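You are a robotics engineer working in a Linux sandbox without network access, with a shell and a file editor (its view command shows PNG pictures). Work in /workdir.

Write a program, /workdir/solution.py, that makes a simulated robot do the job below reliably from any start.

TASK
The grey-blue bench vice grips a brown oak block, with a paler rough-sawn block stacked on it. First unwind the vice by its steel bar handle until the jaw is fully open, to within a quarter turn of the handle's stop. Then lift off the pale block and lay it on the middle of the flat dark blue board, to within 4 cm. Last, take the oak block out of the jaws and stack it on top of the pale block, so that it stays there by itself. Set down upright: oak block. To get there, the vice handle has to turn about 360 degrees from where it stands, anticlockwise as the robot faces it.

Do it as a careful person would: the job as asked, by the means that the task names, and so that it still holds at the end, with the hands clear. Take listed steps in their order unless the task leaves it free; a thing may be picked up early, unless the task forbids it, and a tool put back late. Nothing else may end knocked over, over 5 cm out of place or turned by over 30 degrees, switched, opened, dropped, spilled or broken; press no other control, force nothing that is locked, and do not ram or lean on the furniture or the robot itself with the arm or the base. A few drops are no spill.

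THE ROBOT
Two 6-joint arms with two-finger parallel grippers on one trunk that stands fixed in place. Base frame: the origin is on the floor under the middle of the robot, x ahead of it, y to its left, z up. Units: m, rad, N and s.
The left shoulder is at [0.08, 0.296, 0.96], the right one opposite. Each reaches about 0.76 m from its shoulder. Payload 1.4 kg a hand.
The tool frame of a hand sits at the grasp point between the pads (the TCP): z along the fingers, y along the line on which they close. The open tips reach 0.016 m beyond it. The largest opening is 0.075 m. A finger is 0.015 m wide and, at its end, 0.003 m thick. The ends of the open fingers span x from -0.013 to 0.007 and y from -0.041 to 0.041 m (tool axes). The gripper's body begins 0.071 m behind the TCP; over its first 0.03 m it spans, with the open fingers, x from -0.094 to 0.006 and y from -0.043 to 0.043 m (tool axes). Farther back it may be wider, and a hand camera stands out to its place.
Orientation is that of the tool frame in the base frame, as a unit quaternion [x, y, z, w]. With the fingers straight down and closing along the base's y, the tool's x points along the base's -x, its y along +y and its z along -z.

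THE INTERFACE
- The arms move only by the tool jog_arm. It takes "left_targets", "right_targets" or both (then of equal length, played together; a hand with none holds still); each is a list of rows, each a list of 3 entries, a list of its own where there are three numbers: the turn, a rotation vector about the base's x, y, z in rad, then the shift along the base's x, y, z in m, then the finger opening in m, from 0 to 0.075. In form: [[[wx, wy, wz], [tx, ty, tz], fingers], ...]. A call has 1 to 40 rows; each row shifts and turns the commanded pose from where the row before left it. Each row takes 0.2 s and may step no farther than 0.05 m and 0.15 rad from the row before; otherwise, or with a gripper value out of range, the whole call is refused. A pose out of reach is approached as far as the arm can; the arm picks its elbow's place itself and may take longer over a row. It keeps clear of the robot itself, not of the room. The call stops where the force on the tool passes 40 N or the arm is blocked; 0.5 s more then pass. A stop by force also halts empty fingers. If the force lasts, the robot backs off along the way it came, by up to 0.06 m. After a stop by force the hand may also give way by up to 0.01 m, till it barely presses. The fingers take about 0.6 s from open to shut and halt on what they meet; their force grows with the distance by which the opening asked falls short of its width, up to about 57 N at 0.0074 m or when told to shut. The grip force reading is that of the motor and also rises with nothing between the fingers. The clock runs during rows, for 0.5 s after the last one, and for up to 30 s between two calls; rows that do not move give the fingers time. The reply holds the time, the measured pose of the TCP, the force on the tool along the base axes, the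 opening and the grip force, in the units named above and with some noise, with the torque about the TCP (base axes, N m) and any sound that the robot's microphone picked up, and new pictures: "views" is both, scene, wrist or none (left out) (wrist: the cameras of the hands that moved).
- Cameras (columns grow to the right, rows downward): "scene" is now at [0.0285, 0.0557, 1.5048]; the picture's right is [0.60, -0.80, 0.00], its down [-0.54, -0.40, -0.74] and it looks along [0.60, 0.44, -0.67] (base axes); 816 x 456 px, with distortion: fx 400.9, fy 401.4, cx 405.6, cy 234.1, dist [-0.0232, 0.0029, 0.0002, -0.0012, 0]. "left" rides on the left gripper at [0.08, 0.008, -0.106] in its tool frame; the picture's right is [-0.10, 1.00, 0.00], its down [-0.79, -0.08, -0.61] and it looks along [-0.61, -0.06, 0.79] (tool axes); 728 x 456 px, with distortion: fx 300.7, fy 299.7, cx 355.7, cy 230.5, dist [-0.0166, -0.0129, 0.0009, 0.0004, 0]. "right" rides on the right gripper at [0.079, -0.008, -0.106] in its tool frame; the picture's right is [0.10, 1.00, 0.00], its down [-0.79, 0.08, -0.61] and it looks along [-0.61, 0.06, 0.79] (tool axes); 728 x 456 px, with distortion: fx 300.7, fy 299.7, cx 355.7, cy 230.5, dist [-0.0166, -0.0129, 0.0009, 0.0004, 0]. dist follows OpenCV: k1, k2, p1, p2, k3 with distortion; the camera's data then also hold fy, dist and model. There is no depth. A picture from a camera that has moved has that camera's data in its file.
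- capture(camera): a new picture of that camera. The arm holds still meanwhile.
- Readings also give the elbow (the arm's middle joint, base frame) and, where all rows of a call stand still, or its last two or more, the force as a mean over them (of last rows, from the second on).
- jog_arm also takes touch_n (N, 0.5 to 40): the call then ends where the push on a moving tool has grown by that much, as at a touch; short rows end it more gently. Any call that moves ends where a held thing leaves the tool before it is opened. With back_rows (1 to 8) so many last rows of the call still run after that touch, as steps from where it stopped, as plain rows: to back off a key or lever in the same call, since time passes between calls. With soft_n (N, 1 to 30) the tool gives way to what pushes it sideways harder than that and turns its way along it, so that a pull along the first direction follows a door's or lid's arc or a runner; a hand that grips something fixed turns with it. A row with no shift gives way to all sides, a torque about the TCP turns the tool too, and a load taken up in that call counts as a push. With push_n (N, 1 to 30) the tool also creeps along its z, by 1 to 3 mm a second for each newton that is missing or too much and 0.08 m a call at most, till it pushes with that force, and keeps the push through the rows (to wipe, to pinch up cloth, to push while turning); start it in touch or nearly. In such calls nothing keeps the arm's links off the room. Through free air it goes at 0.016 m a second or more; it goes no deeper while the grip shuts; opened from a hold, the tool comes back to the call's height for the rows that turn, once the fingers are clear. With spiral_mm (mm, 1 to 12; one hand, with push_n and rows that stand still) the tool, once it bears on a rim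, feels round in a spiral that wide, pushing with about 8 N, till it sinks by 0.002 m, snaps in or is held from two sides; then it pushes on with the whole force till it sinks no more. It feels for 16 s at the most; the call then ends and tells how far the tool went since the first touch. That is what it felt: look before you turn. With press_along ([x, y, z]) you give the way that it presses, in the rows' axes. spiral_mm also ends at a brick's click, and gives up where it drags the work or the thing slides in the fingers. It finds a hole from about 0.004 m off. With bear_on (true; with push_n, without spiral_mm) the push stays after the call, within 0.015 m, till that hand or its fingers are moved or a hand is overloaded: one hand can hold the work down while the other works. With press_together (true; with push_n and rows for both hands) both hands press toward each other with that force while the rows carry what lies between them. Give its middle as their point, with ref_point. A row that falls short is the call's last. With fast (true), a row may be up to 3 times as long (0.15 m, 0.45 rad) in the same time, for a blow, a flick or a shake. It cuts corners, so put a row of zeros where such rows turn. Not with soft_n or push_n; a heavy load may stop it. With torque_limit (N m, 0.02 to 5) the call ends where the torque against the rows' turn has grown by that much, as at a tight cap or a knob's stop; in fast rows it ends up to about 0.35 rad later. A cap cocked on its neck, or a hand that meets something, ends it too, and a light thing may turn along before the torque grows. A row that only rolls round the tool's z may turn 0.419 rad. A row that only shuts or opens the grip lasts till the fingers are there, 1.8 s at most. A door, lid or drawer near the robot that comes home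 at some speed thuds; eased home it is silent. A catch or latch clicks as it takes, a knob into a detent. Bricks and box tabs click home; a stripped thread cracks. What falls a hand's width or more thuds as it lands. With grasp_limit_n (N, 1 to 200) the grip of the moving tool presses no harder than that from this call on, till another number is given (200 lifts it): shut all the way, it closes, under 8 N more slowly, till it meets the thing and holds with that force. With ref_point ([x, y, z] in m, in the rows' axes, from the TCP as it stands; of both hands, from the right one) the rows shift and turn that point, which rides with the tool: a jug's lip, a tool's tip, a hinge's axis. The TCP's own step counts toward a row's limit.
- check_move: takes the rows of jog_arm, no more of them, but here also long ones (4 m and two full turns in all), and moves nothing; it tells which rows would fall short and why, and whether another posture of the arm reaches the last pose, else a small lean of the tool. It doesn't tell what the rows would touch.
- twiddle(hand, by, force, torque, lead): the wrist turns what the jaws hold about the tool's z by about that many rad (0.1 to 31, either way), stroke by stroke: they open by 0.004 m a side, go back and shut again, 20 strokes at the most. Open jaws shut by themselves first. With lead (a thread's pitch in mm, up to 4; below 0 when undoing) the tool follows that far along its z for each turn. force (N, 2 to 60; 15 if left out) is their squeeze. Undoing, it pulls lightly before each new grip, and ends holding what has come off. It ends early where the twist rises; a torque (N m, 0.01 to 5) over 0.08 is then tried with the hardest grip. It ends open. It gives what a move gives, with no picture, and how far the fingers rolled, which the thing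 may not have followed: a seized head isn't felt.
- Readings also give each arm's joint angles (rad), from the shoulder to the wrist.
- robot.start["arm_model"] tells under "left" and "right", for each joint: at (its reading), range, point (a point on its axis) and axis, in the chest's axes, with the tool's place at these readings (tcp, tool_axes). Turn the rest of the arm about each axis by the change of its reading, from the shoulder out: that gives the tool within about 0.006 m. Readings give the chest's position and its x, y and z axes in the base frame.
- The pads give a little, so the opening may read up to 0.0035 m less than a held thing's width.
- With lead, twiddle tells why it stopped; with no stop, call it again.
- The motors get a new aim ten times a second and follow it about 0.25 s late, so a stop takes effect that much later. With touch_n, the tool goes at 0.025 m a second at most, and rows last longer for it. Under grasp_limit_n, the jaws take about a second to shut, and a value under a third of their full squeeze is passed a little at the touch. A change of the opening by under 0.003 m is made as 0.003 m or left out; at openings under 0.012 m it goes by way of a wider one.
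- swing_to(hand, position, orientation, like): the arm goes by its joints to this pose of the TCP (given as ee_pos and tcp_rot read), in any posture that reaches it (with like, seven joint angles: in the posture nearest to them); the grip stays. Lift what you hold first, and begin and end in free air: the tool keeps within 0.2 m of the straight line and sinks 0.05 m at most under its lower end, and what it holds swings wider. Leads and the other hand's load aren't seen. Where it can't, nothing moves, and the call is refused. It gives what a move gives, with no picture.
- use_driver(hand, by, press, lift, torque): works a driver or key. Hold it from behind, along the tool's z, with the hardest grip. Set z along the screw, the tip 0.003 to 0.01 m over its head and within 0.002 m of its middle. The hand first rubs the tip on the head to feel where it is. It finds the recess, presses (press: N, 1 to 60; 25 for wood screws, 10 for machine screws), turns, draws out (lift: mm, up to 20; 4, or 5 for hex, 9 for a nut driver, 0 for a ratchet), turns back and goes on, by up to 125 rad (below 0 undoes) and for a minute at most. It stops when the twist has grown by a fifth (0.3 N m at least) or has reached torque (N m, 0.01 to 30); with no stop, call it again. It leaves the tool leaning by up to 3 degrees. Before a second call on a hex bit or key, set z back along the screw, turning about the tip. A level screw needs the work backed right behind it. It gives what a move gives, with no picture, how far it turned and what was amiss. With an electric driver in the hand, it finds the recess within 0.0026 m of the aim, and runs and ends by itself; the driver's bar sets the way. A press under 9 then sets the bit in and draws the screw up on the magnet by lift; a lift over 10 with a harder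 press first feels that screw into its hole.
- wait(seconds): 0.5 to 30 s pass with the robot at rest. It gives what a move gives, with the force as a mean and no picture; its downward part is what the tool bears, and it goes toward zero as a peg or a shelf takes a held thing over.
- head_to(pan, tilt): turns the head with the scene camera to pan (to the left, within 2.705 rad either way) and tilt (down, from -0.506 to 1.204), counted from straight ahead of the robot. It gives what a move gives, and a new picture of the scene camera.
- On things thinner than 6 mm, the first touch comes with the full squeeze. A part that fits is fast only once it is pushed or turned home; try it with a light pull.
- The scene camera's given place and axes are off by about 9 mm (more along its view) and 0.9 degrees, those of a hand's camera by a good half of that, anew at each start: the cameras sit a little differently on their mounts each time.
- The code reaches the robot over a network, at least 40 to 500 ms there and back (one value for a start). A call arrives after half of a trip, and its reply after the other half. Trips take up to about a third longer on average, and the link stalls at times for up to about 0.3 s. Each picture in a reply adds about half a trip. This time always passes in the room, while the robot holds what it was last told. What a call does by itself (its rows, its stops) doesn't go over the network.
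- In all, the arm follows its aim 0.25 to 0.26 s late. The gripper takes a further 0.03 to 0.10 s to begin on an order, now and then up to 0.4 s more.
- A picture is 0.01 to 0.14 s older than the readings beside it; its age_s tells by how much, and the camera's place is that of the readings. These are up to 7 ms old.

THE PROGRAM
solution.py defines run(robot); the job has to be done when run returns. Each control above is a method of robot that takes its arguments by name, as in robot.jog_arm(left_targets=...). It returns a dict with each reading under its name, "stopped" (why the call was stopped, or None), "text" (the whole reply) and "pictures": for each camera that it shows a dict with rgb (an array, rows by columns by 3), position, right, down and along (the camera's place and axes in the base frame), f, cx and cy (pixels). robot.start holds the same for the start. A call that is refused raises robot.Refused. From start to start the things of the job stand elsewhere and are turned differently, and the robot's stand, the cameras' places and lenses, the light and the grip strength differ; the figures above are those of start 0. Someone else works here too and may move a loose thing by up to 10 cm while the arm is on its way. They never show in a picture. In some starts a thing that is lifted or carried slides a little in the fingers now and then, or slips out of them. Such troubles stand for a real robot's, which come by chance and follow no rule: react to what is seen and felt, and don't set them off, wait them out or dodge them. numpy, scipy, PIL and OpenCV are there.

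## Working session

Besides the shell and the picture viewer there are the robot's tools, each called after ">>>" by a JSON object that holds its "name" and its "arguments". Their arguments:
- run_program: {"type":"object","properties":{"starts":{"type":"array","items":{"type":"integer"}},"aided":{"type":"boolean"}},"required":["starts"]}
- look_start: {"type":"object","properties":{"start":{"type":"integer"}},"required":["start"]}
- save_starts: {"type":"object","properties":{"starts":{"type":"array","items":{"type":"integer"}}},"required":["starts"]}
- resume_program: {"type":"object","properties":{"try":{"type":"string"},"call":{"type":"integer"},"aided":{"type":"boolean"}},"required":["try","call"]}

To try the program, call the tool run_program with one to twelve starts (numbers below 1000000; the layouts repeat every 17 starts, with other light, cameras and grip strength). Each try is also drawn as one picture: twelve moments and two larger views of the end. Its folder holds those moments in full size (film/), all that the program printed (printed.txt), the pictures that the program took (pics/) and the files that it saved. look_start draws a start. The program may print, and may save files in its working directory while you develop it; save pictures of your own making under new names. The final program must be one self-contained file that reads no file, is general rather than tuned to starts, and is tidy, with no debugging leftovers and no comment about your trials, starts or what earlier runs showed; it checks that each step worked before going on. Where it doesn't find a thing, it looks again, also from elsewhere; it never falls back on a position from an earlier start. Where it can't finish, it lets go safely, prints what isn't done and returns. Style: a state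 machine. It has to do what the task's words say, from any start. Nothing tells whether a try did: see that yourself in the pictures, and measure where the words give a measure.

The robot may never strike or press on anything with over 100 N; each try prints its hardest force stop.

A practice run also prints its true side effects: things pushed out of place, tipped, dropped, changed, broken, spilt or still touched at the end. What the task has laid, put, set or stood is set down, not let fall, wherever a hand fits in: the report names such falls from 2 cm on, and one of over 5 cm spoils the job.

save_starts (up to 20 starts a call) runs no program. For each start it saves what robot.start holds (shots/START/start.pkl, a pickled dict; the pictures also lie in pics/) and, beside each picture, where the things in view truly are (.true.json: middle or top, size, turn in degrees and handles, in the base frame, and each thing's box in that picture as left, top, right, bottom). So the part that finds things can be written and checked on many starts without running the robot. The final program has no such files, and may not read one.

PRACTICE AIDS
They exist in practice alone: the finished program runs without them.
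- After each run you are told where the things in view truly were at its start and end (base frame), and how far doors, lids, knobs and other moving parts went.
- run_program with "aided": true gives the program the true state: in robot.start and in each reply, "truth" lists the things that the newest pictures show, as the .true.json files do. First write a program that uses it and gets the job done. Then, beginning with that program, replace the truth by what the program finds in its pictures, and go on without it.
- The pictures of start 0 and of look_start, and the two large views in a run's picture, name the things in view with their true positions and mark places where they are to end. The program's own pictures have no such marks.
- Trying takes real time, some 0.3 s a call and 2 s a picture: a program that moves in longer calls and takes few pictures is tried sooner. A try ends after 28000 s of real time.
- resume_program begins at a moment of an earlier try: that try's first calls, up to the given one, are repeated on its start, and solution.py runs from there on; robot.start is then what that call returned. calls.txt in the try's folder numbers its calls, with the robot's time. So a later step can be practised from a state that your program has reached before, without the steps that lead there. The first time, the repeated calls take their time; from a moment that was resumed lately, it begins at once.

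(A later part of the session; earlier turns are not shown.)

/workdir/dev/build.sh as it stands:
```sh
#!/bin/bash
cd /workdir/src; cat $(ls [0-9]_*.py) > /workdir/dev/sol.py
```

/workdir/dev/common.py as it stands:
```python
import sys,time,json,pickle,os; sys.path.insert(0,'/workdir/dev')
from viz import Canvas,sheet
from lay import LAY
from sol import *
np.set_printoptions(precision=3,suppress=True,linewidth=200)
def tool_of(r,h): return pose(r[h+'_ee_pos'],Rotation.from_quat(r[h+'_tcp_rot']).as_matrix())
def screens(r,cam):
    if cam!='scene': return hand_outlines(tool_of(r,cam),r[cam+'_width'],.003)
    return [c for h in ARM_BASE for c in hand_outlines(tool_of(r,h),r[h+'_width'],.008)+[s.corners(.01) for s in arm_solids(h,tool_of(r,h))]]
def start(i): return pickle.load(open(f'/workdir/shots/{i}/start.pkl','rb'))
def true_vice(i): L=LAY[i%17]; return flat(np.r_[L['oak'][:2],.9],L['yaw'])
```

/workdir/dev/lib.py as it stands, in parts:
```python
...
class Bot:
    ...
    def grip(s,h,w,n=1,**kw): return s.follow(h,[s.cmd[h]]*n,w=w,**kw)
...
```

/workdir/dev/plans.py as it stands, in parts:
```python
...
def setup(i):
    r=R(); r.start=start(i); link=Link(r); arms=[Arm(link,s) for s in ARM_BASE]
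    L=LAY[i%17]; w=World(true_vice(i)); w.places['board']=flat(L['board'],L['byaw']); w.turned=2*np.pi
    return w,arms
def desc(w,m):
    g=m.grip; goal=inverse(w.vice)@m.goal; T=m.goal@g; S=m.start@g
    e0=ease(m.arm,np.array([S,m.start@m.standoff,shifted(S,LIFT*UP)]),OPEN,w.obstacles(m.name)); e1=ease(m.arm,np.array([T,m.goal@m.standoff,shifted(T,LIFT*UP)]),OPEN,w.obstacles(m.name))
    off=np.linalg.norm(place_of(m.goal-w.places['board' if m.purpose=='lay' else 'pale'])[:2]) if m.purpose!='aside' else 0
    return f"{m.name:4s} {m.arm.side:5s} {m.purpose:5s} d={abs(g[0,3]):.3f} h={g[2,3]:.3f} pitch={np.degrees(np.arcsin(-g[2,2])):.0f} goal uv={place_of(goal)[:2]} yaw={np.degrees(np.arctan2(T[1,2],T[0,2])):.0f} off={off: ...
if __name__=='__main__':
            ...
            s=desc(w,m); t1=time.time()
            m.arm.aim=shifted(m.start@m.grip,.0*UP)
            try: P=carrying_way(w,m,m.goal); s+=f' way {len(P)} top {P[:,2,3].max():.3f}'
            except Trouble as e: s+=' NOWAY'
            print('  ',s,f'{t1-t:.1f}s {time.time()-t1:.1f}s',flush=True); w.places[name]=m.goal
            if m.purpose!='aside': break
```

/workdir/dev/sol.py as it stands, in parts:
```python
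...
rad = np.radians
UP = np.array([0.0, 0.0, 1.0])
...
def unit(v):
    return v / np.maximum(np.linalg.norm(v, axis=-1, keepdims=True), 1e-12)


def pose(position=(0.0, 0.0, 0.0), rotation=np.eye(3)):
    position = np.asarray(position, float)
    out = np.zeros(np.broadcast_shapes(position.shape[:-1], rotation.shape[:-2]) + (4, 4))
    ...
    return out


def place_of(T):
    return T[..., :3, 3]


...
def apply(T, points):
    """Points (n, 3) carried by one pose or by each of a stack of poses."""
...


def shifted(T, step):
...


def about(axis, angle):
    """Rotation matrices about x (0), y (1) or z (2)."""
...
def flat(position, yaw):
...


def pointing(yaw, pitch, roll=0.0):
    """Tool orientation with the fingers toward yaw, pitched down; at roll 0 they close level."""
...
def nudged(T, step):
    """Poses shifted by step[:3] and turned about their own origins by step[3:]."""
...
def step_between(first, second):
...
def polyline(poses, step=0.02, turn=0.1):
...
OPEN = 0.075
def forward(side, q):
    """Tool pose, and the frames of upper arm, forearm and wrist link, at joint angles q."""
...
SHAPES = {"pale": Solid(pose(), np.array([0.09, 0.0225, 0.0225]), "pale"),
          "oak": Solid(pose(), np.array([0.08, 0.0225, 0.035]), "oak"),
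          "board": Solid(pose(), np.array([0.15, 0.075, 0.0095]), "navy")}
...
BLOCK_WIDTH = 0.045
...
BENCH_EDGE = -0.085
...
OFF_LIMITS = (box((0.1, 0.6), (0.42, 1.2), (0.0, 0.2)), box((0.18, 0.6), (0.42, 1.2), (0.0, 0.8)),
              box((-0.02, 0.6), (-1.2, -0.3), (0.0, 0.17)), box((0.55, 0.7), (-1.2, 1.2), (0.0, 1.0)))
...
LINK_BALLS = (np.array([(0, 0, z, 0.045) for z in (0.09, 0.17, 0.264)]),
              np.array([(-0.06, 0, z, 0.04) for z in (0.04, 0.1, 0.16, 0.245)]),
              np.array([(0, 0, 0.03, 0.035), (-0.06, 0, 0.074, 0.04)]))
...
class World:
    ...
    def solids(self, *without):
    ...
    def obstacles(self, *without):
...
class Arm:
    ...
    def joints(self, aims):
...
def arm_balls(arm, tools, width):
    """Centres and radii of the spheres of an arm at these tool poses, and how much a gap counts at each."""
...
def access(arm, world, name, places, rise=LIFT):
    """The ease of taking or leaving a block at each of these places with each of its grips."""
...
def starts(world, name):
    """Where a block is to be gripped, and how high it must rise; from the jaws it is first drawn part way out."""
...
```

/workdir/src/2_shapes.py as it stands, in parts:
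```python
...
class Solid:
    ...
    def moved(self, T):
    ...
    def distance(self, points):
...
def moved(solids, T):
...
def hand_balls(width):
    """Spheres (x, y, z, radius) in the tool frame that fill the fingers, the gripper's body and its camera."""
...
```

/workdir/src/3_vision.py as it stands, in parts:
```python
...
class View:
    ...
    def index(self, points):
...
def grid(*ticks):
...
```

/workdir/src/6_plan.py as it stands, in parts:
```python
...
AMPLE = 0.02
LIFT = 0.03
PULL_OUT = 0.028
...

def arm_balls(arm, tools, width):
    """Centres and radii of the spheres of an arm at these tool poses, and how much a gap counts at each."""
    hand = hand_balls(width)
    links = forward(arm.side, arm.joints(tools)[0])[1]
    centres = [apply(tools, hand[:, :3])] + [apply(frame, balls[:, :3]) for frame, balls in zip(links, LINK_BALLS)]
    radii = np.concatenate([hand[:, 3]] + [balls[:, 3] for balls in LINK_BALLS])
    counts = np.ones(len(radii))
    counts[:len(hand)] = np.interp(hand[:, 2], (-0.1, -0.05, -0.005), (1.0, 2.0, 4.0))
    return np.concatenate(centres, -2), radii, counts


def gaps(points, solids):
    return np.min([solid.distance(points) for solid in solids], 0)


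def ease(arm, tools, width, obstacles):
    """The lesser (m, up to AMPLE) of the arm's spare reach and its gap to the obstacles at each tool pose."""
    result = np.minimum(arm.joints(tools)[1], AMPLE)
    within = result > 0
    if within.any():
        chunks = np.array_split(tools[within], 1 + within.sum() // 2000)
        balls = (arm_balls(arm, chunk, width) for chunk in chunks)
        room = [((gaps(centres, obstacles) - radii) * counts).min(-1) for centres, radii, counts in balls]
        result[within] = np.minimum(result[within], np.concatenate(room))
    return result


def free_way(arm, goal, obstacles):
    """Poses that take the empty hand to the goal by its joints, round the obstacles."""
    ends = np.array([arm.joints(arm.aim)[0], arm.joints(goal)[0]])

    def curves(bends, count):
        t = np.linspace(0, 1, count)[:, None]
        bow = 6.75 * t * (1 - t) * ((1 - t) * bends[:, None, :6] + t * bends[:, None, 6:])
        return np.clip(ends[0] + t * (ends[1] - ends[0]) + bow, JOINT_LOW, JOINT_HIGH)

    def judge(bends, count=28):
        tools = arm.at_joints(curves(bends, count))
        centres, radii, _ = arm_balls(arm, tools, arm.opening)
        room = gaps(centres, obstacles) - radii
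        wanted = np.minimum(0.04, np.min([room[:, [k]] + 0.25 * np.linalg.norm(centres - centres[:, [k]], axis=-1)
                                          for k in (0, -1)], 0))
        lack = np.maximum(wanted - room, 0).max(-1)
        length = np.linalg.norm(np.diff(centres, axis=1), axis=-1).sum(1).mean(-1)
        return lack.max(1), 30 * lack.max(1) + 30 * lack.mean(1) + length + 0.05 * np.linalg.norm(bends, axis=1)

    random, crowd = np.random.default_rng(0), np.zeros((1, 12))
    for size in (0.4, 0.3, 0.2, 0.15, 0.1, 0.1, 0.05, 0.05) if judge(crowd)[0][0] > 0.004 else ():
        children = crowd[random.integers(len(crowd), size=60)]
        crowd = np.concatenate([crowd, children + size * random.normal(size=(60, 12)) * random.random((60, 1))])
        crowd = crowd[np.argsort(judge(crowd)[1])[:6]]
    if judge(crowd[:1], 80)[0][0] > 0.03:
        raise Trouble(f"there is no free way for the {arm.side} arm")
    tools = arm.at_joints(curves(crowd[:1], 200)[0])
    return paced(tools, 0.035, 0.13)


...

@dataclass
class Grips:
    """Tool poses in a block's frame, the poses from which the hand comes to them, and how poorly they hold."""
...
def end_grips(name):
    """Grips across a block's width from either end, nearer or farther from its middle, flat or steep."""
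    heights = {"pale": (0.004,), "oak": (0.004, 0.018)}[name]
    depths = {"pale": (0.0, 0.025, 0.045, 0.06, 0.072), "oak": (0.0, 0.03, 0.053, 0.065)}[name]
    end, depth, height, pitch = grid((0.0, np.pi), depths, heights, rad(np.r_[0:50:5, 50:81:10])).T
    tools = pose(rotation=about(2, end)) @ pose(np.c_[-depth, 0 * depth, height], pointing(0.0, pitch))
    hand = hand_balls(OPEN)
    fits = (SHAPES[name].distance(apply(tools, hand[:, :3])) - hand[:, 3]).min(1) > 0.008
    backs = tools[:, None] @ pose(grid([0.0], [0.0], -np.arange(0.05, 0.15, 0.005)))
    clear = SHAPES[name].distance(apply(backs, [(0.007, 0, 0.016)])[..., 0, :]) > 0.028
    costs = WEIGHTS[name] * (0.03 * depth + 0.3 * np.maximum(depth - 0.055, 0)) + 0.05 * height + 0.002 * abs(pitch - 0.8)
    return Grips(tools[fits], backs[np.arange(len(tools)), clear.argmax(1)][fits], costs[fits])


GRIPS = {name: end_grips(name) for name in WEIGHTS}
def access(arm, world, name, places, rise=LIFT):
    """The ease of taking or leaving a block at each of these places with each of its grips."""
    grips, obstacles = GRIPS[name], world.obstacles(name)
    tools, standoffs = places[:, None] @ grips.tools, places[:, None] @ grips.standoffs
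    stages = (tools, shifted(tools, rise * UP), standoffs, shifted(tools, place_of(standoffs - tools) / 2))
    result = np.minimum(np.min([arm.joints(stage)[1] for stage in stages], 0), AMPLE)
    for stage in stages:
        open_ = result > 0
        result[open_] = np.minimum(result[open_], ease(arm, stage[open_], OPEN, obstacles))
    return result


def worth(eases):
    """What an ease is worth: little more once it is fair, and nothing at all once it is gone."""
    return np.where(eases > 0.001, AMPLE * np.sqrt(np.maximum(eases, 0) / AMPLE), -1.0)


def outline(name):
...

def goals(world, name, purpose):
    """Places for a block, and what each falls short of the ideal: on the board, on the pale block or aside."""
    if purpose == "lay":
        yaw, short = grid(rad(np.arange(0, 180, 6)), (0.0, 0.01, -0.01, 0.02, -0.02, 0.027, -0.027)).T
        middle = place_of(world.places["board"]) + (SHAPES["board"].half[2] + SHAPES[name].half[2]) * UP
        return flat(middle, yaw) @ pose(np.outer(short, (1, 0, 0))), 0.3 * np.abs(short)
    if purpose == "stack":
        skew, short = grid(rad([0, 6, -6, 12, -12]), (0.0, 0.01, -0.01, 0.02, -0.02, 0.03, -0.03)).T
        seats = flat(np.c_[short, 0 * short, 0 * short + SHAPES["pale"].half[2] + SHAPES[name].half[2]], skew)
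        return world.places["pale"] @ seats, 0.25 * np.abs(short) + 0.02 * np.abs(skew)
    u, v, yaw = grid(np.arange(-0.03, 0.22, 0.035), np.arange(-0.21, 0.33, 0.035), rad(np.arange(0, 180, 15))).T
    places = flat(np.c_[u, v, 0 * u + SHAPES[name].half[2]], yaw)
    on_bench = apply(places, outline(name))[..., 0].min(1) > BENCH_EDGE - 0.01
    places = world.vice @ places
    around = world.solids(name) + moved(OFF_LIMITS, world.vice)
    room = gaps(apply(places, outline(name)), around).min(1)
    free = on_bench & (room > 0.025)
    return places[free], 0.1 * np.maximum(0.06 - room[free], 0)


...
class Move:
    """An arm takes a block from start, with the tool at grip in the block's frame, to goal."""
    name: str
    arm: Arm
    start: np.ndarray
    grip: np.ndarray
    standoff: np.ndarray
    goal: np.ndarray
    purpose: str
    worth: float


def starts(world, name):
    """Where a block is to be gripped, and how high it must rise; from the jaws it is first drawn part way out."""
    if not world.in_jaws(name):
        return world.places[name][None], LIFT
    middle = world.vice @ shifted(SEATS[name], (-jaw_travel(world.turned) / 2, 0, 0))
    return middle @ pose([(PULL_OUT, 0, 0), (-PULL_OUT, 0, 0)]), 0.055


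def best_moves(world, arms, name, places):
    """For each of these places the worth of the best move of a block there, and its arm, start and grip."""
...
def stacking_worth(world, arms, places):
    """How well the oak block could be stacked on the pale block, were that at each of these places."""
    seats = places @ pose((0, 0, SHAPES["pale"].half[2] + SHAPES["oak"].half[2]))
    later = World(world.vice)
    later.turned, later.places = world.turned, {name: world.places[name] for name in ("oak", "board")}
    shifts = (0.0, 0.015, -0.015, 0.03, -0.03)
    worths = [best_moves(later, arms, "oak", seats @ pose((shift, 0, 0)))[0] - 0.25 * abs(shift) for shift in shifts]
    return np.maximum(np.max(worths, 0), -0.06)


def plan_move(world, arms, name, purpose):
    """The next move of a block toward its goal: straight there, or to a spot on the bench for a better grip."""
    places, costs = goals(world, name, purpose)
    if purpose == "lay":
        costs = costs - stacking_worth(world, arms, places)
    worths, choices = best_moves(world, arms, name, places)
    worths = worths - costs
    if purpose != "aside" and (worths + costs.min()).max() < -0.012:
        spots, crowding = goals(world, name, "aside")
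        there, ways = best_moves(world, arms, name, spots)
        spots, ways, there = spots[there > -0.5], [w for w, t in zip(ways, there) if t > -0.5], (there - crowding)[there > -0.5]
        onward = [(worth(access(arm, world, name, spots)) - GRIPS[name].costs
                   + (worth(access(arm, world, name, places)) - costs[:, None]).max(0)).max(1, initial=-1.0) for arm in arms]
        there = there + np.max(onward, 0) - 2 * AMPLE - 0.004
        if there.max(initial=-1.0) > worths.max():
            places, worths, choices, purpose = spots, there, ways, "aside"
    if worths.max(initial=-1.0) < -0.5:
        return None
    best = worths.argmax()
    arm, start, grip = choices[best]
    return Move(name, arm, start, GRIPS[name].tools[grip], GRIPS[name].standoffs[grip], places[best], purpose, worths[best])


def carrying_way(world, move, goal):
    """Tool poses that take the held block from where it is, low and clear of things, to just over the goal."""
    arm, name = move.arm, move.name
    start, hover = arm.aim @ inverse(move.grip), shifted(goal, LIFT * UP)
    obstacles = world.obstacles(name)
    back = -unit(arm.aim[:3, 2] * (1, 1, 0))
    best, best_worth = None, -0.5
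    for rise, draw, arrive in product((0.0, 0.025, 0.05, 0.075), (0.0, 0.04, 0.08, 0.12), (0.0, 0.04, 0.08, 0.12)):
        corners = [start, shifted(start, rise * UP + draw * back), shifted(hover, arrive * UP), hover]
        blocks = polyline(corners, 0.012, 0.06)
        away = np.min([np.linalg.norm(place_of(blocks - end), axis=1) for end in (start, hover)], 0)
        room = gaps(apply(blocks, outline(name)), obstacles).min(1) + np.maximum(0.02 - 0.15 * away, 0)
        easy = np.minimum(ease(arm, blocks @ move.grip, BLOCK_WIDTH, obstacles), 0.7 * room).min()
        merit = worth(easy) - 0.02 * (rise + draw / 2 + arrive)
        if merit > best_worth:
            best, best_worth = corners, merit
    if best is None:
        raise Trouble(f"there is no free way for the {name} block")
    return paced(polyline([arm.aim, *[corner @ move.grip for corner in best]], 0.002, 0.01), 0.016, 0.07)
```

```bash
cd /workdir; cat > /tmp/d.py <<'E'
import sys; sys.path.insert(0,'/workdir/dev')
from plans import *
w,arms=setup(1); a=arms[0]; del w.places['pale']
F,rise=starts(w,'oak'); G=GRIPS['oak']
E=access(a,w,'oak',F,rise); print((E.max(1)*1000))
obs=w.obstacles('oak')
for g in range(len(G.tools)):
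    t=G.tools[g]
    if t[0,3]>.05 and t[0,3]<.06 and t[2,3]<.01:
        T=F[0]@t; S=F[0]@G.standoffs[g]; st=np.array([T,shifted(T,rise*UP),S])
        c,r,k=arm_balls(a,st,OPEN); d=np.array([(s.distance(c)-r)*k for s in obs])
        print(round(np.degrees(np.arcsin(-t[2,2]))),(a.joints(st)[1]*1000).round(),[(round(d[:,j].min()*1000),*map(int,np.unravel_index(d[:,j].argmin(),d[:,j].shape))) for j in range(3)],a.joints(st)[0][[0,2]].round(2).tolist())
E
python3 /tmp/d.py
```

```text
[20.    -1.431]
0 [ 84. 107.  77.] [(-8, 10, 55), (47, 10, 55), (-8, 10, 55)] [[0.04, 0.29, 2.25, -0.98, 0.82, -0.0], [0.22, 0.15, 2.45, -1.02, 1.0, -0.0]]
5 [109. 109.  83.] [(3, 10, 55), (58, 10, 55), (9, 10, 55)] [[0.03, 0.24, 2.2, -0.75, 0.81, 0.09], [0.2, 0.06, 2.38, -0.71, 0.98, 0.13]]
10 [112. 112.  88.] [(14, 10, 55), (69, 10, 55), (27, 10, 55)] [[0.02, 0.21, 2.13, -0.53, 0.79, 0.18], [0.19, 0.01, 2.28, -0.42, 0.95, 0.25]]
15 [117. 117.  95.] [(16, 2, 2), (81, 10, 55), (45, 10, 55)] [[0.0, 0.2, 2.06, -0.32, 0.76, 0.26], [0.16, -0.0, 2.18, -0.17, 0.9, 0.35]]
20 [123. 123. 103.] [(15, 2, 2), (93, 10, 55), (63, 10, 55)] [[-0.01, 0.2, 1.97, -0.13, 0.72, 0.32], [0.14, 0.0, 2.06, 0.05, 0.85, 0.43]]
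25 [129. 129. 112.] [(15, 2, 2), (104, 16, 56), (82, 10, 55)] [[-0.03, 0.21, 1.87, 0.05, 0.67, 0.38], [0.11, 0.03, 1.94, 0.25, 0.79, 0.49]]
30 [137. 111. 121.] [(16, 2, 2), (103, 16, 56), (103, 10, 55)] [[-0.05, 0.24, 1.77, 0.22, 0.62, 0.43], [0.09, 0.05, 1.81, 0.44, 0.73, 0.54]]
35 [125.  92. 128.] [(16, 2, 2), (102, 16, 56), (105, 16, 56)] [[-0.06, 0.28, 1.66, 0.38, 0.57, 0.47], [0.06, 0.1, 1.68, 0.6, 0.66, 0.57]]
40 [107.  73. 104.] [(18, 2, 2), (100, 16, 56), (104, 16, 56)] [[-0.08, 0.33, 1.55, 0.53, 0.52, 0.5], [0.03, 0.16, 1.53, 0.77, 0.59, 0.6]]
45 [88. 54. 80.] [(19, 2, 2), (98, 16, 56), (103, 16, 56)] [[-0.1, 0.38, 1.43, 0.67, 0.46, 0.52], [-0.0, 0.23, 1.37, 0.92, 0.52, 0.61]]
50 [70. 36. 58.] [(22, 2, 2), (94, 16, 56), (100, 16, 56)] [[-0.12, 0.44, 1.29, 0.82, 0.41, 0.54], [-0.04, 0.32, 1.19, 1.07, 0.45, 0.62]]
60 [35.  2. 14.] [(12, 2, 8), (78, 16, 56), (90, 16, 56)] [[-0.16, 0.61, 0.98, 1.11, 0.3, 0.56], [-0.1, 0.59, 0.7, 1.43, 0.32, 0.61]]
70 [ -1. -31. -35.] [(1, 2, 8), (71, 16, 56), (75, 16, 56)] [[-0.2, 0.92, 0.39, 1.54, 0.19, 0.56], [-0.16, 0.85, 0.24, 1.77, 0.2, 0.59]]
80 [-30. -61. -66.] [(-6, 2, 8), (68, 16, 56), (71, 16, 56)] [[-0.23, 1.03, 0.24, 1.73, 0.09, 0.55], [-0.22, 0.9, 0.24, 1.86, 0.09, 0.56]]
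```

```bash
cd /workdir; python3 - <<'E'
s=open('src/6_plan.py').read()
def sub(a,b,new):
    global s
    i=s.index(a); j=s.index(b,i); s=s[:i]+new+s[j:]
sub('def arm_balls','def free_way','''def arm_balls(arm, tools, width):
    """Centres and radii of the spheres of the hand, and of those of the links, at these tool poses."""
    hand, frames = hand_balls(width), forward(arm.side, arm.joints(tools)[0])[1]
    links = np.concatenate([apply(frame, balls[:, :3]) for frame, balls in zip(frames, LINK_BALLS)], -2)
    return (apply(tools, hand[:, :3]), hand[:, 3]), (links, np.concatenate(LINK_BALLS)[:, 3])


def gaps(points, solids):
    return np.min([solid.distance(points) for solid in solids], 0)


def ease(arm, tools, width, obstacles):
    """The lesser (m, up to AMPLE) of the arm's spare reach and its gap to the obstacles at each tool pose.

    The nearer to the fingertips, the better the hand's place is known, and the more a gap counts.
    """
    result = np.minimum(arm.joints(tools)[1], AMPLE)
    within = np.flatnonzero(result > 0)
    counts = np.interp(hand_balls(width)[:, 2], (-0.1, -0.05, -0.005), (1.0, 2.0, 4.0))
    for some in np.array_split(within, 1 + len(within) // 2000):
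        (hand, hand_radii), (links, link_radii) = arm_balls(arm, tools[some], width)
        room, middles = (gaps(links, obstacles) - link_radii).min(1), hand.mean(1)
        for solid in obstacles:
            near = solid.distance(middles) < 0.17
            room[near] = np.minimum(room[near], ((solid.distance(hand[near]) - hand_radii) * counts).min(1))
        result[some] = np.minimum(result[some], room)
    return result


''')
s=s.replace('''        centres, radii, _ = arm_balls(arm, tools, arm.opening)
        room = gaps(centres, obstacles) - radii
''','''        (hand, hand_radii), (links, link_radii) = arm_balls(arm, tools, arm.opening)
        centres = np.concatenate([hand, links], -2)
        room = gaps(centres, obstacles) - np.r_[hand_radii, link_radii]
''')
s=s.replace('from either end, nearer','from its -x end, nearer')
s=s.replace('''    end, depth, height, pitch = grid((0.0, np.pi), depths, heights, rad(np.r_[0:50:5, 50:81:10])).T
    tools = pose(rotation=about(2, end)) @ pose(np.c_[-depth, 0 * depth, height], pointing(0.0, pitch))
''','''    depth, height, pitch = grid(depths, heights, rad(np.r_[0:50:5, 50:81:10])).T
    tools = pose(np.c_[-depth, 0 * depth, height], pointing(0.0, pitch))
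''')
sub('def goals(world','@dataclass\nclass Move','''def both_ways(places):
    return np.concatenate([places, places @ flat((0, 0, 0), np.pi)])


def either_way(worths):
    """For places listed both ways round, the better worth of each pair."""
    return np.tile(worths.reshape(2, -1).max(0), 2)


def goals(world, name, purpose):
    """Places for a block on the board, on the pale block or aside, and what each falls short of the ideal."""
    height = SHAPES[name].half[2]
    if purpose == "lay":
        yaw, short = grid(rad(np.arange(0, 180, 6)), (0.0, 0.01, -0.01, 0.02, -0.02, 0.027, -0.027)).T
        middle = place_of(world.places["board"]) + (SHAPES["board"].half[2] + height) * UP
        places, costs = flat(middle, yaw) @ pose(np.outer(short, (1, 0, 0))), 0.3 * np.abs(short)
    elif purpose == "stack":
        skew, short = grid(rad([0, 6, -6, 12, -12]), (0.0, 0.01, -0.01, 0.02, -0.02, 0.03, -0.03)).T
        seats = flat(np.outer(short, (1, 0, 0)) + (SHAPES["pale"].half[2] + height) * UP, skew)
        places, costs = world.places["pale"] @ seats, 0.25 * np.abs(short) + 0.02 * np.abs(skew)
    else:
        u, v, yaw = grid(np.arange(-0.03, 0.22, 0.035), np.arange(-0.21, 0.33, 0.035), rad(np.arange(0, 180, 15))).T
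        places = flat(np.c_[u, v, 0 * u + height], yaw)
        places = world.vice @ places[apply(places, outline(name))[..., 0].min(1) > BENCH_EDGE - 0.01]
        room = gaps(apply(places, outline(name)), world.solids(name) + moved(OFF_LIMITS, world.vice)).min(1)
        travel = np.linalg.norm(place_of(places - world.places[name]), axis=1)
        places, costs = places[room > 0.025], (0.1 * np.maximum(0.07 - room, 0) + 0.005 * travel)[room > 0.025]
    return both_ways(places), np.tile(costs, 2)


''')
s=s.replace("return world.places[name][None], LIFT","return both_ways(world.places[name][None]), LIFT")
s=s.replace("return middle @ pose([(PULL_OUT, 0, 0), (-PULL_OUT, 0, 0)]), 0.055","return both_ways(middle[None]) @ pose((-PULL_OUT, 0, 0)), 0.055")
s=s.replace("return np.maximum(np.max(worths, 0), -0.06)","return np.maximum(either_way(np.max(worths, 0)), -0.06)")
sub('def plan_move','    if worths.max(initial','''def onward_worth(world, arm, name, spots, places, costs):
    """For each spot the worth of the arm's best move of a block from there to one of the places."""
    leaving = (worth(access(arm, world, name, places)) - costs[:, None]).max(0)
    if leaving.max() < -0.5:
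        return np.full(len(spots), -1.0)
    return either_way((worth(access(arm, world, name, spots)) - GRIPS[name].costs + leaving).max(1)) - 2 * AMPLE


def plan_move(world, arms, name, purpose):
    """The next move of a block toward its goal: straight there, or to a spot on the bench for a better grip."""
    places, costs = goals(world, name, purpose)
    if purpose == "lay":
        costs = costs - stacking_worth(world, arms, places)
    costs = costs - costs.min()
    worths, choices = best_moves(world, arms, name, places)
    worths = worths - costs
    if purpose != "aside" and worths.max() < -0.01:
        spots, crowding = goals(world, name, "aside")
        there, ways = best_moves(world, arms, name, spots)
        onward = np.max([onward_worth(world, arm, name, spots, places, costs) for arm in arms], 0)
        there = there - crowding + onward - 0.005
        if there.max() > worths.max():
            places, worths, choices, purpose = spots, there, ways, "aside"
''')
s=s.replace("worths.max(initial=-1.0)","worths.max()").replace("0.02 * (rise + draw / 2 + arrive)","0.05 * (rise + draw / 2 + arrive)")
open('src/6_plan.py','w').write(s)
E
sed -i 's/m.arm.aim=shifted(m.start@m.grip,.0\*UP)/m.arm.aim=shifted(m.start@m.grip,LIFT*UP)/' dev/plans.py
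bash dev/build.sh;(python3 dev/plans.py 0 1 3 4 5 6 7 8 > /tmp/a.txt 2>&1 & python3 dev/plans.py 9 10 11 12 13 14 15 16 > /tmp/b.txt 2>&1; wait); cat /tmp/a.txt /tmp/b.txt
```

```text
layout 0
   pale right aside d=0.045 h=0.004 pitch=20 goal uv=[0.005 0.28 ] yaw=75 off=0.000 worth=-11.0 ease [20. 20. 20.] [20. 20. 20.] way 34 top 1.160 4.2s 0.2s
   pale left  lay   d=0.000 h=0.004 pitch=45 goal uv=[0.227 0.135] yaw=0 off=0.000 worth=-0.2 ease [20. 20. 20.] [20. 20. 20.] way 27 top 0.981 3.7s 0.2s
   oak  left  stack d=0.053 h=0.004 pitch=50 goal uv=[0.227 0.135] yaw=0 off=0.000 worth=-5.6 ease [20. 20. 20.] [20. 20. 20.] way 25 top 1.102 0.2s 0.2s
layout 1
   pale right aside d=0.045 h=0.004 pitch=20 goal uv=[0.005 0.315] yaw=60 off=0.000 worth=-13.1 ease [20. 20. 20.] [20. 20. 20.] way 36 top 1.134 3.4s 0.2s
   pale left  lay   d=0.025 h=0.004 pitch=45 goal uv=[0.295 0.218] yaw=12 off=0.000 worth=-1.7 ease [20. 20. 20.] [20. 20. 20.] way 27 top 0.981 2.9s 0.2s
   oak  left  stack d=0.053 h=0.004 pitch=45 goal uv=[0.295 0.218] yaw=12 off=0.000 worth=-5.8 ease [19. 20. 20.] [20. 20. 20.] way 32 top 1.102 0.2s 0.2s
layout 3
   pale right aside d=0.072 h=0.004 pitch=5 goal uv=[0.005 0.175] yaw=30 off=0.000 worth=-31.6 ease [ 9. 20. 20.] [20. 20. 20.] way 26 top 1.086 3.0s 0.2s
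   pale left  lay   d=0.025 h=0.004 pitch=45 goal uv=[0.189 0.284] yaw=18 off=0.000 worth=-1.7 ease [20. 20. 20.] [20. 20. 20.] way 20 top 0.981 2.8s 0.2s
   oak  left  stack d=0.053 h=0.018 pitch=10 goal uv=[0.189 0.284] yaw=18 off=0.000 worth=-8.1 ease [19. 20. 20.] [20. 20. 20.] way 29 top 1.116 0.2s 0.2s
layout 4
   pale right aside d=0.060 h=0.004 pitch=10 goal uv=[-0.03  0.21] yaw=-15 off=0.000 worth=-26.9 ease [11. 20. 17.] [20. 20. 19.] NOWAY 2.4s 0.2s
   pale left  lay   d=0.045 h=0.004 pitch=40 goal uv=[0.184 0.194] yaw=0 off=0.000 worth=-3.1 ease [20. 20. 20.] [20. 20. 20.] way 20 top 0.981 2.1s 0.2s
   oak  left  stack d=0.053 h=0.018 pitch=10 goal uv=[0.184 0.194] yaw=0 off=0.000 worth=-8.1 ease [19. 20. 20.] [20. 20. 20.] way 25 top 1.093 0.2s 0.2s
layout 5
   pale right aside d=0.045 h=0.004 pitch=20 goal uv=[0.005 0.175] yaw=45 off=0.000 worth=-12.0 ease [20. 20. 20.] [20. 20. 20.] way 25 top 1.086 3.6s 0.2s
   pale left  lay   d=0.025 h=0.004 pitch=35 goal uv=[0.321 0.171] yaw=12 off=0.000 worth=-2.1 ease [20. 20. 20.] [20. 20. 20.] way 28 top 0.981 2.4s 0.3s
   oak  left  stack d=0.053 h=0.004 pitch=35 goal uv=[0.321 0.171] yaw=12 off=0.000 worth=-7.7 ease [16. 20. 20.] [20. 20. 20.] way 32 top 1.102 0.2s 0.2s
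layout 6
   pale left  lay   d=0.072 h=0.004 pitch=30 goal uv=[0.186 0.239] yaw=0 off=0.027 worth=-33.8 ease [20. 20. 13.] [ 9. 20. 10.] way 40 top 1.134 1.0s 0.2s
   NONE oak
layout 7
   pale left  lay   d=0.045 h=0.004 pitch=35 goal uv=[0.311 0.211] yaw=18 off=0.000 worth=-3.7 ease [20. 19. 20.] [20. 20. 20.] way 41 top 1.135 2.8s 0.3s
   oak  left  stack d=0.053 h=0.004 pitch=40 goal uv=[0.311 0.211] yaw=18 off=0.000 worth=-6.8 ease [18. 20. 20.] [20. 20. 20.] way 32 top 1.102 0.2s 0.2s
layout 8
   pale right aside d=0.060 h=0.004 pitch=10 goal uv=[0.005 0.245] yaw=45 off=0.000 worth=-20.3 ease [11. 20. 20.] [20. 20. 20.] way 30 top 1.086 3.6s 0.2s
   pale left  lay   d=0.000 h=0.004 pitch=35 goal uv=[0.255 0.267] yaw=18 off=0.000 worth=-0.6 ease [20. 20. 20.] [20. 20. 20.] way 23 top 0.981 2.8s 0.2s
   oak  left  stack d=0.053 h=0.004 pitch=40 goal uv=[0.255 0.267] yaw=18 off=0.000 worth=-7.4 ease [18. 20. 20.] [20. 20. 20.] way 30 top 1.103 0.2s 0.2s
layout 9
   pale left  lay   d=0.025 h=0.004 pitch=35 goal uv=[0.322 0.146] yaw=18 off=0.000 worth=-2.1 ease [20. 20. 20.] [20. 20. 20.] way 36 top 1.137 2.3s 0.2s
   oak  left  stack d=0.053 h=0.004 pitch=35 goal uv=[0.322 0.146] yaw=18 off=0.000 worth=-7.7 ease [16. 20. 20.] [20. 20. 20.] way 31 top 1.102 0.2s 0.2s
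layout 10
   pale right aside d=0.045 h=0.004 pitch=15 goal uv=[0.005 0.315] yaw=45 off=0.000 worth=-16.6 ease [16. 20. 20.] [20. 20. 20.] way 37 top 1.134 2.4s 0.2s
   pale left  lay   d=0.045 h=0.004 pitch=35 goal uv=[0.285 0.194] yaw=6 off=0.000 worth=-3.3 ease [20. 20. 20.] [20. 20. 20.] way 27 top 0.981 1.8s 0.2s
   oak  left  stack d=0.053 h=0.018 pitch=10 goal uv=[0.285 0.194] yaw=6 off=0.000 worth=-8.1 ease [19. 20. 20.] [20. 20. 20.] way 31 top 1.116 0.2s 0.2s
layout 11
   NONE pale
   oak  left  stack d=0.053 h=0.018 pitch=5 goal uv=[0. 0.] yaw=33 off=0.000 worth=-19.1 ease [ 8. 20. 20.] [20. 20. 20.] way 37 top 1.158 0.4s 0.2s
layout 12
   pale left  lay   d=0.000 h=0.004 pitch=35 goal uv=[0.32  0.141] yaw=12 off=0.000 worth=-2.3 ease [20. 17. 20.] [20. 20. 20.] way 38 top 1.158 3.3s 0.3s
   oak  left  stack d=0.053 h=0.004 pitch=45 goal uv=[0.32  0.141] yaw=12 off=0.000 worth=-5.8 ease [19. 20. 20.] [20. 20. 20.] way 31 top 1.102 0.2s 0.2s
layout 13
   pale left  lay   d=0.045 h=0.004 pitch=35 goal uv=[0.202 0.257] yaw=12 off=0.000 worth=-6.6 ease [20. 14. 19.] [20. 20. 20.] way 38 top 1.095 3.8s 0.3s
   oak  left  stack d=0.053 h=0.004 pitch=50 goal uv=[0.202 0.257] yaw=12 off=0.000 worth=-5.6 ease [20. 20. 20.] [20. 20. 20.] way 29 top 1.032 0.3s 0.2s
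layout 14
   pale left  aside d=0.045 h=0.004 pitch=15 goal uv=[0.005 0.175] yaw=45 off=0.000 worth=-14.3 ease [16. 20. 20.] [20. 20. 20.] way 25 top 1.086 4.4s 0.2s
   pale left  lay   d=0.025 h=0.004 pitch=40 goal uv=[0.277 0.212] yaw=6 off=0.000 worth=-1.9 ease [20. 20. 20.] [20. 20. 20.] way 26 top 0.981 2.8s 0.2s
   oak  left  stack d=0.053 h=0.004 pitch=40 goal uv=[0.277 0.212] yaw=6 off=0.000 worth=-6.8 ease [18. 20. 20.] [20. 20. 20.] way 31 top 1.102 0.2s 0.2s
layout 15
   pale right aside d=0.060 h=0.004 pitch=10 goal uv=[0.005 0.28 ] yaw=-0 off=0.000 worth=-23.1 ease [11. 20. 17.] [20. 20. 20.] way 38 top 1.134 2.4s 0.2s
   pale left  lay   d=0.045 h=0.004 pitch=35 goal uv=[0.234 0.216] yaw=6 off=0.000 worth=-3.3 ease [20. 20. 20.] [20. 20. 20.] way 22 top 0.981 1.8s 0.2s
   oak  left  stack d=0.053 h=0.018 pitch=10 goal uv=[0.234 0.216] yaw=6 off=0.000 worth=-8.1 ease [19. 20. 20.] [20. 20. 20.] way 28 top 1.116 0.2s 0.2s
layout 16
   pale left  aside d=0.045 h=0.004 pitch=15 goal uv=[0.005 0.175] yaw=45 off=0.000 worth=-14.4 ease [16. 20. 20.] [20. 20. 20.] way 25 top 1.086 4.9s 0.3s
   pale left  lay   d=0.025 h=0.004 pitch=35 goal uv=[0.272 0.108] yaw=18 off=0.000 worth=-2.4 ease [20. 20. 20.] [20. 20. 19.] way 25 top 0.981 2.7s 0.3s
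   oak  left  stack d=0.053 h=0.004 pitch=35 goal uv=[0.272 0.108] yaw=18 off=0.000 worth=-8.1 ease [16. 20. 20.] [20. 20. 19.] way 27 top 1.102 0.2s 0.2s
```

```bash
cd /workdir; python3 - <<'E'
s=open('src/6_plan.py').read()
def sub(a,b,new):
    global s
    i=s.index(a); j=s.index(b,i) if b else len(s); s=s[:i]+new+s[j:]
s=s.replace("def ease(arm, tools, width, obstacles):","def ease(arm, tools, width, obstacles, leeway=0.0):")
s=s.replace("result = np.minimum(arm.joints(tools)[1], AMPLE)\n    within","result = np.minimum(arm.joints(tools)[1] + leeway, AMPLE)\n    within")
s=s.replace('heights = {"pale": (0.004,),','heights = {"pale": (0.004, 0.011),')
s=s.replace("+ 0.05 * height + 0.002 * abs(pitch - 0.8)","+ 0.1 * height + 0.004 * abs(pitch - 0.8)")
sub('    stages = (tools,','def worth','''    stages = ((tools, 0.0), (shifted(tools, rise * UP), 0.003), (standoffs, 0.02),
              (shifted(tools, place_of(standoffs - tools) / 2), 0.015))
    result = np.minimum(np.min([arm.joints(stage)[1] + leeway for stage, leeway in stages], 0), AMPLE)
    for stage, leeway in stages:
        left = result > 0
        result[left] = np.minimum(result[left], ease(arm, stage[left], OPEN, obstacles, leeway))
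    return result


''')
sub('        u, v, yaw = grid(np.arange(-0.03','    return both_ways(places)','''        depths = (-0.04, -0.02, 0.0, 0.02, 0.05, 0.09, 0.13, 0.18)
        u, v, yaw = grid(depths, np.arange(-0.21, 0.33, 0.03), rad(np.arange(0, 180, 15))).T
        places = flat(np.c_[u, v, 0 * u + height], yaw)
        places = world.vice @ places[apply(places, outline(name))[..., 0].min(1) > BENCH_EDGE - 0.012]
        corners = apply(places, outline(name))
        room = np.minimum(gaps(corners, world.solids(name, "board") + moved(OFF_LIMITS, world.vice)),
                          gaps(corners, [world.solid("board")]) + 0.015).min(1)
        travel = np.linalg.norm(place_of(places - world.places[name]), axis=1)
        places, costs = places[room > 0.025], (0.1 * np.maximum(0.07 - room, 0) + 0.01 * travel)[room > 0.025]
''')
sub('def plan_move',None,'''def plan_move(world, arms, name, purpose):
    """The next move of a block toward its goal: straight there, or to a spot on the bench for a better grip."""
    places, costs = goals(world, name, purpose)
    if purpose == "lay":
        costs = costs - stacking_worth(world, arms, places)
    costs = costs - costs.min()
    worths, choices = best_moves(world, arms, name, places)
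    options = list(zip(worths - costs, choices, places, [purpose] * len(places)))
    if purpose != "aside" and (worths - costs).max() < -0.01:
        spots, crowding = goals(world, name, "aside")
        worths, choices = best_moves(world, arms, name, spots)
        onward = np.max([onward_worth(world, arm, name, spots, places, costs) for arm in arms], 0)
        on_bench = world.places[name][2, 3] < world.vice[2, 3] + SHAPES[name].half[2] + 0.03
        onward = onward if on_bench else np.maximum(onward, -0.1)
        options += zip(worths - crowding + onward - 0.005, choices, spots, ["aside"] * len(spots))
    best, best_worth = None, -0.5
    for merit, (arm, start, grip), goal, aim in sorted(options, key=lambda option: -option[0])[:25]:
        if merit > best_worth:
            move = Move(name, arm, start, GRIPS[name].tools[grip], GRIPS[name].standoffs[grip], goal, aim)
            merit += carrying_way(world, move, shifted(start, LIFT * UP))[0] / 2
            if merit > best_worth + 0.001:
                best, best_worth = move, merit
    return best


def carrying_way(world, move, start):
    """The worth of the best way, low and clear of things, for a held block to just over its goal, and its corners."""
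    hover, obstacles = shifted(move.goal, LIFT * UP), world.obstacles(move.name)
    back = -unit((start @ move.grip)[:3, 2] * (1, 1, 0))
    best_worth, best = -2.0, None
    for rise, draw, share in product((0.0, 0.02, 0.04, 0.06), (0.0, 0.04, 0.08, 0.12), (0.0, 0.35, 0.7, 1.0)):
        out = shifted(start, rise * UP + draw * back)
        over = nudged(out, share * step_between(out, hover) * (1, 1, 0, 1, 1, 1))
        over[2, 3] = max(over[2, 3], hover[2, 3])
        blocks = polyline([start, out, over, hover], 0.015, 0.08)
        away = np.min([np.linalg.norm(place_of(blocks - end), axis=1) for end in (start, hover)], 0)
        room = gaps(apply(blocks, outline(move.name)), obstacles).min(1) + np.maximum(0.02 - 0.15 * away, 0)
        easy = np.minimum(ease(move.arm, blocks @ move.grip, BLOCK_WIDTH, obstacles, 0.008), 0.75 * room).min()
        merit = worth(easy) - AMPLE - 0.04 * rise - 0.01 * draw - 0.001 * share
        if merit > best_worth:
            best_worth, best = merit, [start, out, over, hover]
    return best_worth, best

''')
s=s.replace("    purpose: str\n    worth: float\n","    purpose: str\n")
open('src/6_plan.py','w').write(s)
p=open('dev/plans.py').read()
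p=p.replace("worth={m.worth*1000:.1f} ","")
p=p[:p.index("            m.arm.aim=")]+'''            wo,P=carrying_way(w,m,shifted(m.start,LIFT*UP)); s+=f' way {wo*1000:.1f} z {np.array(P)[:,2,3]}'
'''+p[p.index("            print('  ',s"):]
open('dev/plans.py','w').write(p)
E
bash dev/build.sh;(python3 dev/plans.py 0 1 3 4 5 6 7 8 > /tmp/a.txt 2>&1 & python3 dev/plans.py 9 10 11 12 13 14 15 16 > /tmp/b.txt 2>&1; wait); cat /tmp/a.txt /tmp/b.txt
```

```text
layout 0
   pale right aside d=0.045 h=0.004 pitch=20 goal uv=[0.   0.27] yaw=75 off=0.000 ease [20. 20. 20.] [20. 20. 20.] way -1.1 z [1.083 1.083 1.083 0.953] 7.5s 0.2s
   pale left  lay   d=0.000 h=0.004 pitch=45 goal uv=[0.227 0.135] yaw=0 off=0.000 ease [20. 20. 20.] [20. 20. 20.] way 0.0 z [0.953 0.953 0.971 0.971] 5.0s 0.2s
   oak  left  stack d=0.053 h=0.004 pitch=50 goal uv=[0.227 0.135] yaw=0 off=0.000 ease [20. 20. 20.] [20. 20. 20.] way -3.4 z [1.025 1.085 1.085 1.028] 0.4s 0.2s
layout 1
   pale right aside d=0.045 h=0.004 pitch=20 goal uv=[-0.    0.24] yaw=75 off=0.000 ease [20. 20. 20.] [20. 20. 20.] way -0.7 z [1.083 1.083 1.083 0.953] 7.8s 0.2s
   pale left  lay   d=0.000 h=0.011 pitch=40 goal uv=[0.295 0.218] yaw=12 off=0.000 ease [20.  0. 20.] [20. 20. 20.] way 0.0 z [0.953 0.953 0.971 0.971] 3.8s 0.2s
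   oak  left  stack d=0.053 h=0.004 pitch=45 goal uv=[0.295 0.218] yaw=12 off=0.000 ease [19. 20. 20.] [20. 20. 20.] way -3.4 z [1.025 1.085 1.085 1.028] 0.5s 0.2s
layout 3
   pale right aside d=0.060 h=0.011 pitch=5 goal uv=[0.   0.21] yaw=15 off=0.000 ease [ 4. 20.  8.] [20. 20. 20.] way -1.1 z [1.083 1.083 1.083 0.953] 5.3s 0.2s
   pale left  lay   d=0.000 h=0.011 pitch=40 goal uv=[0.189 0.284] yaw=18 off=0.000 ease [20. 20. 20.] [20. 20. 20.] way 0.0 z [0.953 0.953 0.971 0.971] 3.4s 0.2s
   oak  left  stack d=0.053 h=0.004 pitch=20 goal uv=[0.189 0.284] yaw=18 off=0.000 ease [15. 20. 20.] [20. 20. 20.] way -3.4 z [1.025 1.085 1.085 1.028] 2.4s 0.2s
layout 4
   pale right aside d=0.060 h=0.011 pitch=10 goal uv=[0.   0.15] yaw=30 off=0.000 ease [16. 20. 14.] [20. 20. 20.] way -1.0 z [1.083 1.083 1.083 0.953] 3.8s 0.2s
   pale left  lay   d=0.045 h=0.004 pitch=35 goal uv=[0.184 0.194] yaw=0 off=0.000 ease [20. 20. 20.] [20. 20. 20.] way 0.0 z [0.953 0.953 0.971 0.971] 2.7s 0.2s
   oak  left  stack d=0.053 h=0.004 pitch=20 goal uv=[0.184 0.194] yaw=0 off=0.000 ease [15. 20. 20.] [20. 20. 20.] way -4.1 z [1.025 1.085 1.085 1.028] 1.4s 0.2s
layout 5
   pale right aside d=0.045 h=0.004 pitch=20 goal uv=[-0.    0.18] yaw=45 off=0.000 ease [20. 20. 20.] [20. 20. 20.] way -0.7 z [1.083 1.083 1.083 0.953] 8.9s 0.2s
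   pale left  lay   d=0.025 h=0.004 pitch=35 goal uv=[0.321 0.171] yaw=12 off=0.000 ease [20. 20. 20.] [20. 20. 20.] way 0.0 z [0.953 0.953 0.971 0.971] 3.1s 0.2s
   oak  left  stack d=0.053 h=0.004 pitch=35 goal uv=[0.321 0.171] yaw=12 off=0.000 ease [16. 20. 20.] [20. 20. 20.] way -3.4 z [1.025 1.085 1.085 1.028] 0.4s 0.2s
layout 6
   pale left  lay   d=0.060 h=0.011 pitch=25 goal uv=[0.203 0.24 ] yaw=-6 off=0.010 ease [20. 20. 20.] [ 3. 20. -0.] way -8.0 z [1.083 1.083 1.083 0.971] 6.5s 0.2s
   oak  left  stack d=0.065 h=0.018 pitch=-0 goal uv=[0.203 0.24 ] yaw=-6 off=0.000 ease [ 6. -5. 11.] [ 9.  9. 20.] way -3.4 z [1.025 1.085 1.085 1.028] 1.8s 0.2s
layout 7
   pale left  lay   d=0.025 h=0.004 pitch=40 goal uv=[0.311 0.211] yaw=24 off=0.000 ease [20. 10. 20.] [20. 20. 20.] way -0.7 z [1.083 1.083 1.083 0.971] 4.4s 0.2s
   oak  left  stack d=0.053 h=0.004 pitch=40 goal uv=[0.311 0.211] yaw=24 off=0.000 ease [18. 20. 20.] [20. 20. 20.] way -3.4 z [1.025 1.085 1.085 1.028] 0.4s 0.2s
layout 8
   pale right aside d=0.045 h=0.011 pitch=10 goal uv=[0.   0.18] yaw=45 off=0.000 ease [10. 20.  7.] [20. 20. 20.] way -1.1 z [1.083 1.083 1.083 0.953] 10.8s 0.2s
   pale left  lay   d=0.000 h=0.004 pitch=35 goal uv=[0.255 0.267] yaw=18 off=0.000 ease [20. 20. 20.] [20. 20. 20.] way 0.0 z [0.953 0.953 0.971 0.971] 3.5s 0.2s
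   oak  left  stack d=0.053 h=0.004 pitch=40 goal uv=[0.255 0.267] yaw=18 off=0.000 ease [18. 20. 20.] [20. 20. 20.] way -4.1 z [1.025 1.085 1.085 1.028] 0.4s 0.2s
layout 9
   pale left  lay   d=0.025 h=0.004 pitch=35 goal uv=[0.322 0.146] yaw=12 off=0.000 ease [20. 20. 20.] [20. 20. 20.] way -0.7 z [1.083 1.083 1.083 0.971] 4.5s 0.2s
   oak  left  stack d=0.053 h=0.004 pitch=35 goal uv=[0.322 0.146] yaw=12 off=0.000 ease [16. 20. 20.] [20. 20. 18.] way -3.4 z [1.025 1.085 1.085 1.028] 0.4s 0.2s
layout 10
   pale right aside d=0.045 h=0.011 pitch=15 goal uv=[-0.    0.27] yaw=60 off=0.000 ease [20. 20. 20.] [20. 20. 20.] way -0.7 z [1.083 1.083 1.083 0.953] 5.9s 0.2s
   pale left  lay   d=0.045 h=0.004 pitch=35 goal uv=[0.285 0.194] yaw=12 off=0.000 ease [20.  3. 20.] [20. 20. 20.] way 0.0 z [0.953 0.953 0.971 0.971] 2.6s 0.2s
   oak  left  stack d=0.053 h=0.004 pitch=35 goal uv=[0.285 0.194] yaw=12 off=0.000 ease [16. 20. 20.] [20. 20. 16.] way -3.4 z [1.025 1.085 1.085 1.028] 0.4s 0.2s
layout 11
   pale right aside d=0.045 h=0.011 pitch=10 goal uv=[-0.    0.15] yaw=30 off=0.000 ease [10. 20.  7.] [20. 20. 20.] way -4.5 z [1.083 1.083 1.083 0.953] 6.9s 0.2s
   pale left  lay   d=0.000 h=0.011 pitch=40 goal uv=[0.178 0.214] yaw=0 off=0.000 ease [20. 20. 20.] [20. 20. 20.] way 0.0 z [0.953 0.953 0.971 0.971] 4.6s 0.2s
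   oak  left  stack d=0.053 h=0.004 pitch=40 goal uv=[0.178 0.214] yaw=0 off=0.000 ease [18. 20. 20.] [20. 20. 20.] way -4.1 z [1.025 1.085 1.085 1.028] 0.5s 0.2s
layout 12
   pale left  lay   d=0.000 h=0.004 pitch=45 goal uv=[0.32  0.141] yaw=24 off=0.000 ease [20. 12. 20.] [20. 20. 19.] way -0.7 z [1.083 1.083 1.083 0.971] 5.8s 0.2s
   oak  left  stack d=0.053 h=0.004 pitch=45 goal uv=[0.32  0.141] yaw=24 off=0.000 ease [19. 20. 20.] [20. 20. 20.] way -3.4 z [1.025 1.085 1.085 1.028] 0.4s 0.2s
layout 13
   pale left  lay   d=0.045 h=0.004 pitch=35 goal uv=[0.202 0.257] yaw=12 off=0.000 ease [20. 14. 19.] [20. 20. 20.] way -0.3 z [1.083 1.083 1.083 0.971] 7.0s 0.2s
   oak  left  stack d=0.053 h=0.004 pitch=50 goal uv=[0.202 0.257] yaw=12 off=0.000 ease [20. 20. 20.] [20. 20. 20.] way -6.3 z [1.025 1.065 1.065 1.028] 1.0s 0.2s
layout 14
   pale left  aside d=0.045 h=0.004 pitch=20 goal uv=[0.   0.18] yaw=45 off=0.000 ease [20.  9. 20.] [20. 20. 20.] way -0.7 z [1.083 1.083 1.083 0.953] 10.3s 0.2s
   pale left  lay   d=0.000 h=0.011 pitch=35 goal uv=[0.277 0.212] yaw=42 off=0.000 ease [20. 20. 20.] [20. 20. 20.] way 0.0 z [0.953 0.953 0.971 0.971] 3.7s 0.2s
   oak  left  stack d=0.053 h=0.004 pitch=40 goal uv=[0.277 0.212] yaw=42 off=0.000 ease [18. 20. 20.] [20. 20. 20.] way -3.4 z [1.025 1.085 1.085 1.028] 0.4s 0.2s
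layout 15
   pale right aside d=0.060 h=0.011 pitch=10 goal uv=[0.   0.24] yaw=45 off=0.000 ease [16. 20. 14.] [20. 20. 20.] way -0.7 z [1.083 1.083 1.083 0.953] 7.0s 0.2s
   pale left  lay   d=0.045 h=0.004 pitch=35 goal uv=[0.234 0.216] yaw=6 off=0.000 ease [20. 20. 20.] [20. 20. 20.] way 0.0 z [0.953 0.953 0.971 0.971] 2.4s 0.2s
   oak  left  stack d=0.053 h=0.004 pitch=20 goal uv=[0.234 0.216] yaw=6 off=0.000 ease [15. 20. 20.] [20. 20. 20.] way -4.1 z [1.025 1.085 1.085 1.028] 3.1s 0.2s
layout 16
   pale left  aside d=0.045 h=0.004 pitch=20 goal uv=[0.   0.18] yaw=45 off=0.000 ease [20.  9. 20.] [20. 20. 20.] way -0.7 z [1.083 1.083 1.083 0.953] 13.1s 0.2s
   pale left  lay   d=0.025 h=0.004 pitch=35 goal uv=[0.272 0.108] yaw=12 off=0.000 ease [20. 20. 20.] [20. 20. 19.] way 0.0 z [0.953 0.953 0.971 0.971] 3.3s 0.2s
   oak  left  stack d=0.053 h=0.004 pitch=35 goal uv=[0.272 0.108] yaw=12 off=0.000 ease [16. 20. 20.] [20. 20. 19.] way -3.4 z [1.025 1.085 1.085 1.028] 0.4s 0.2s
```

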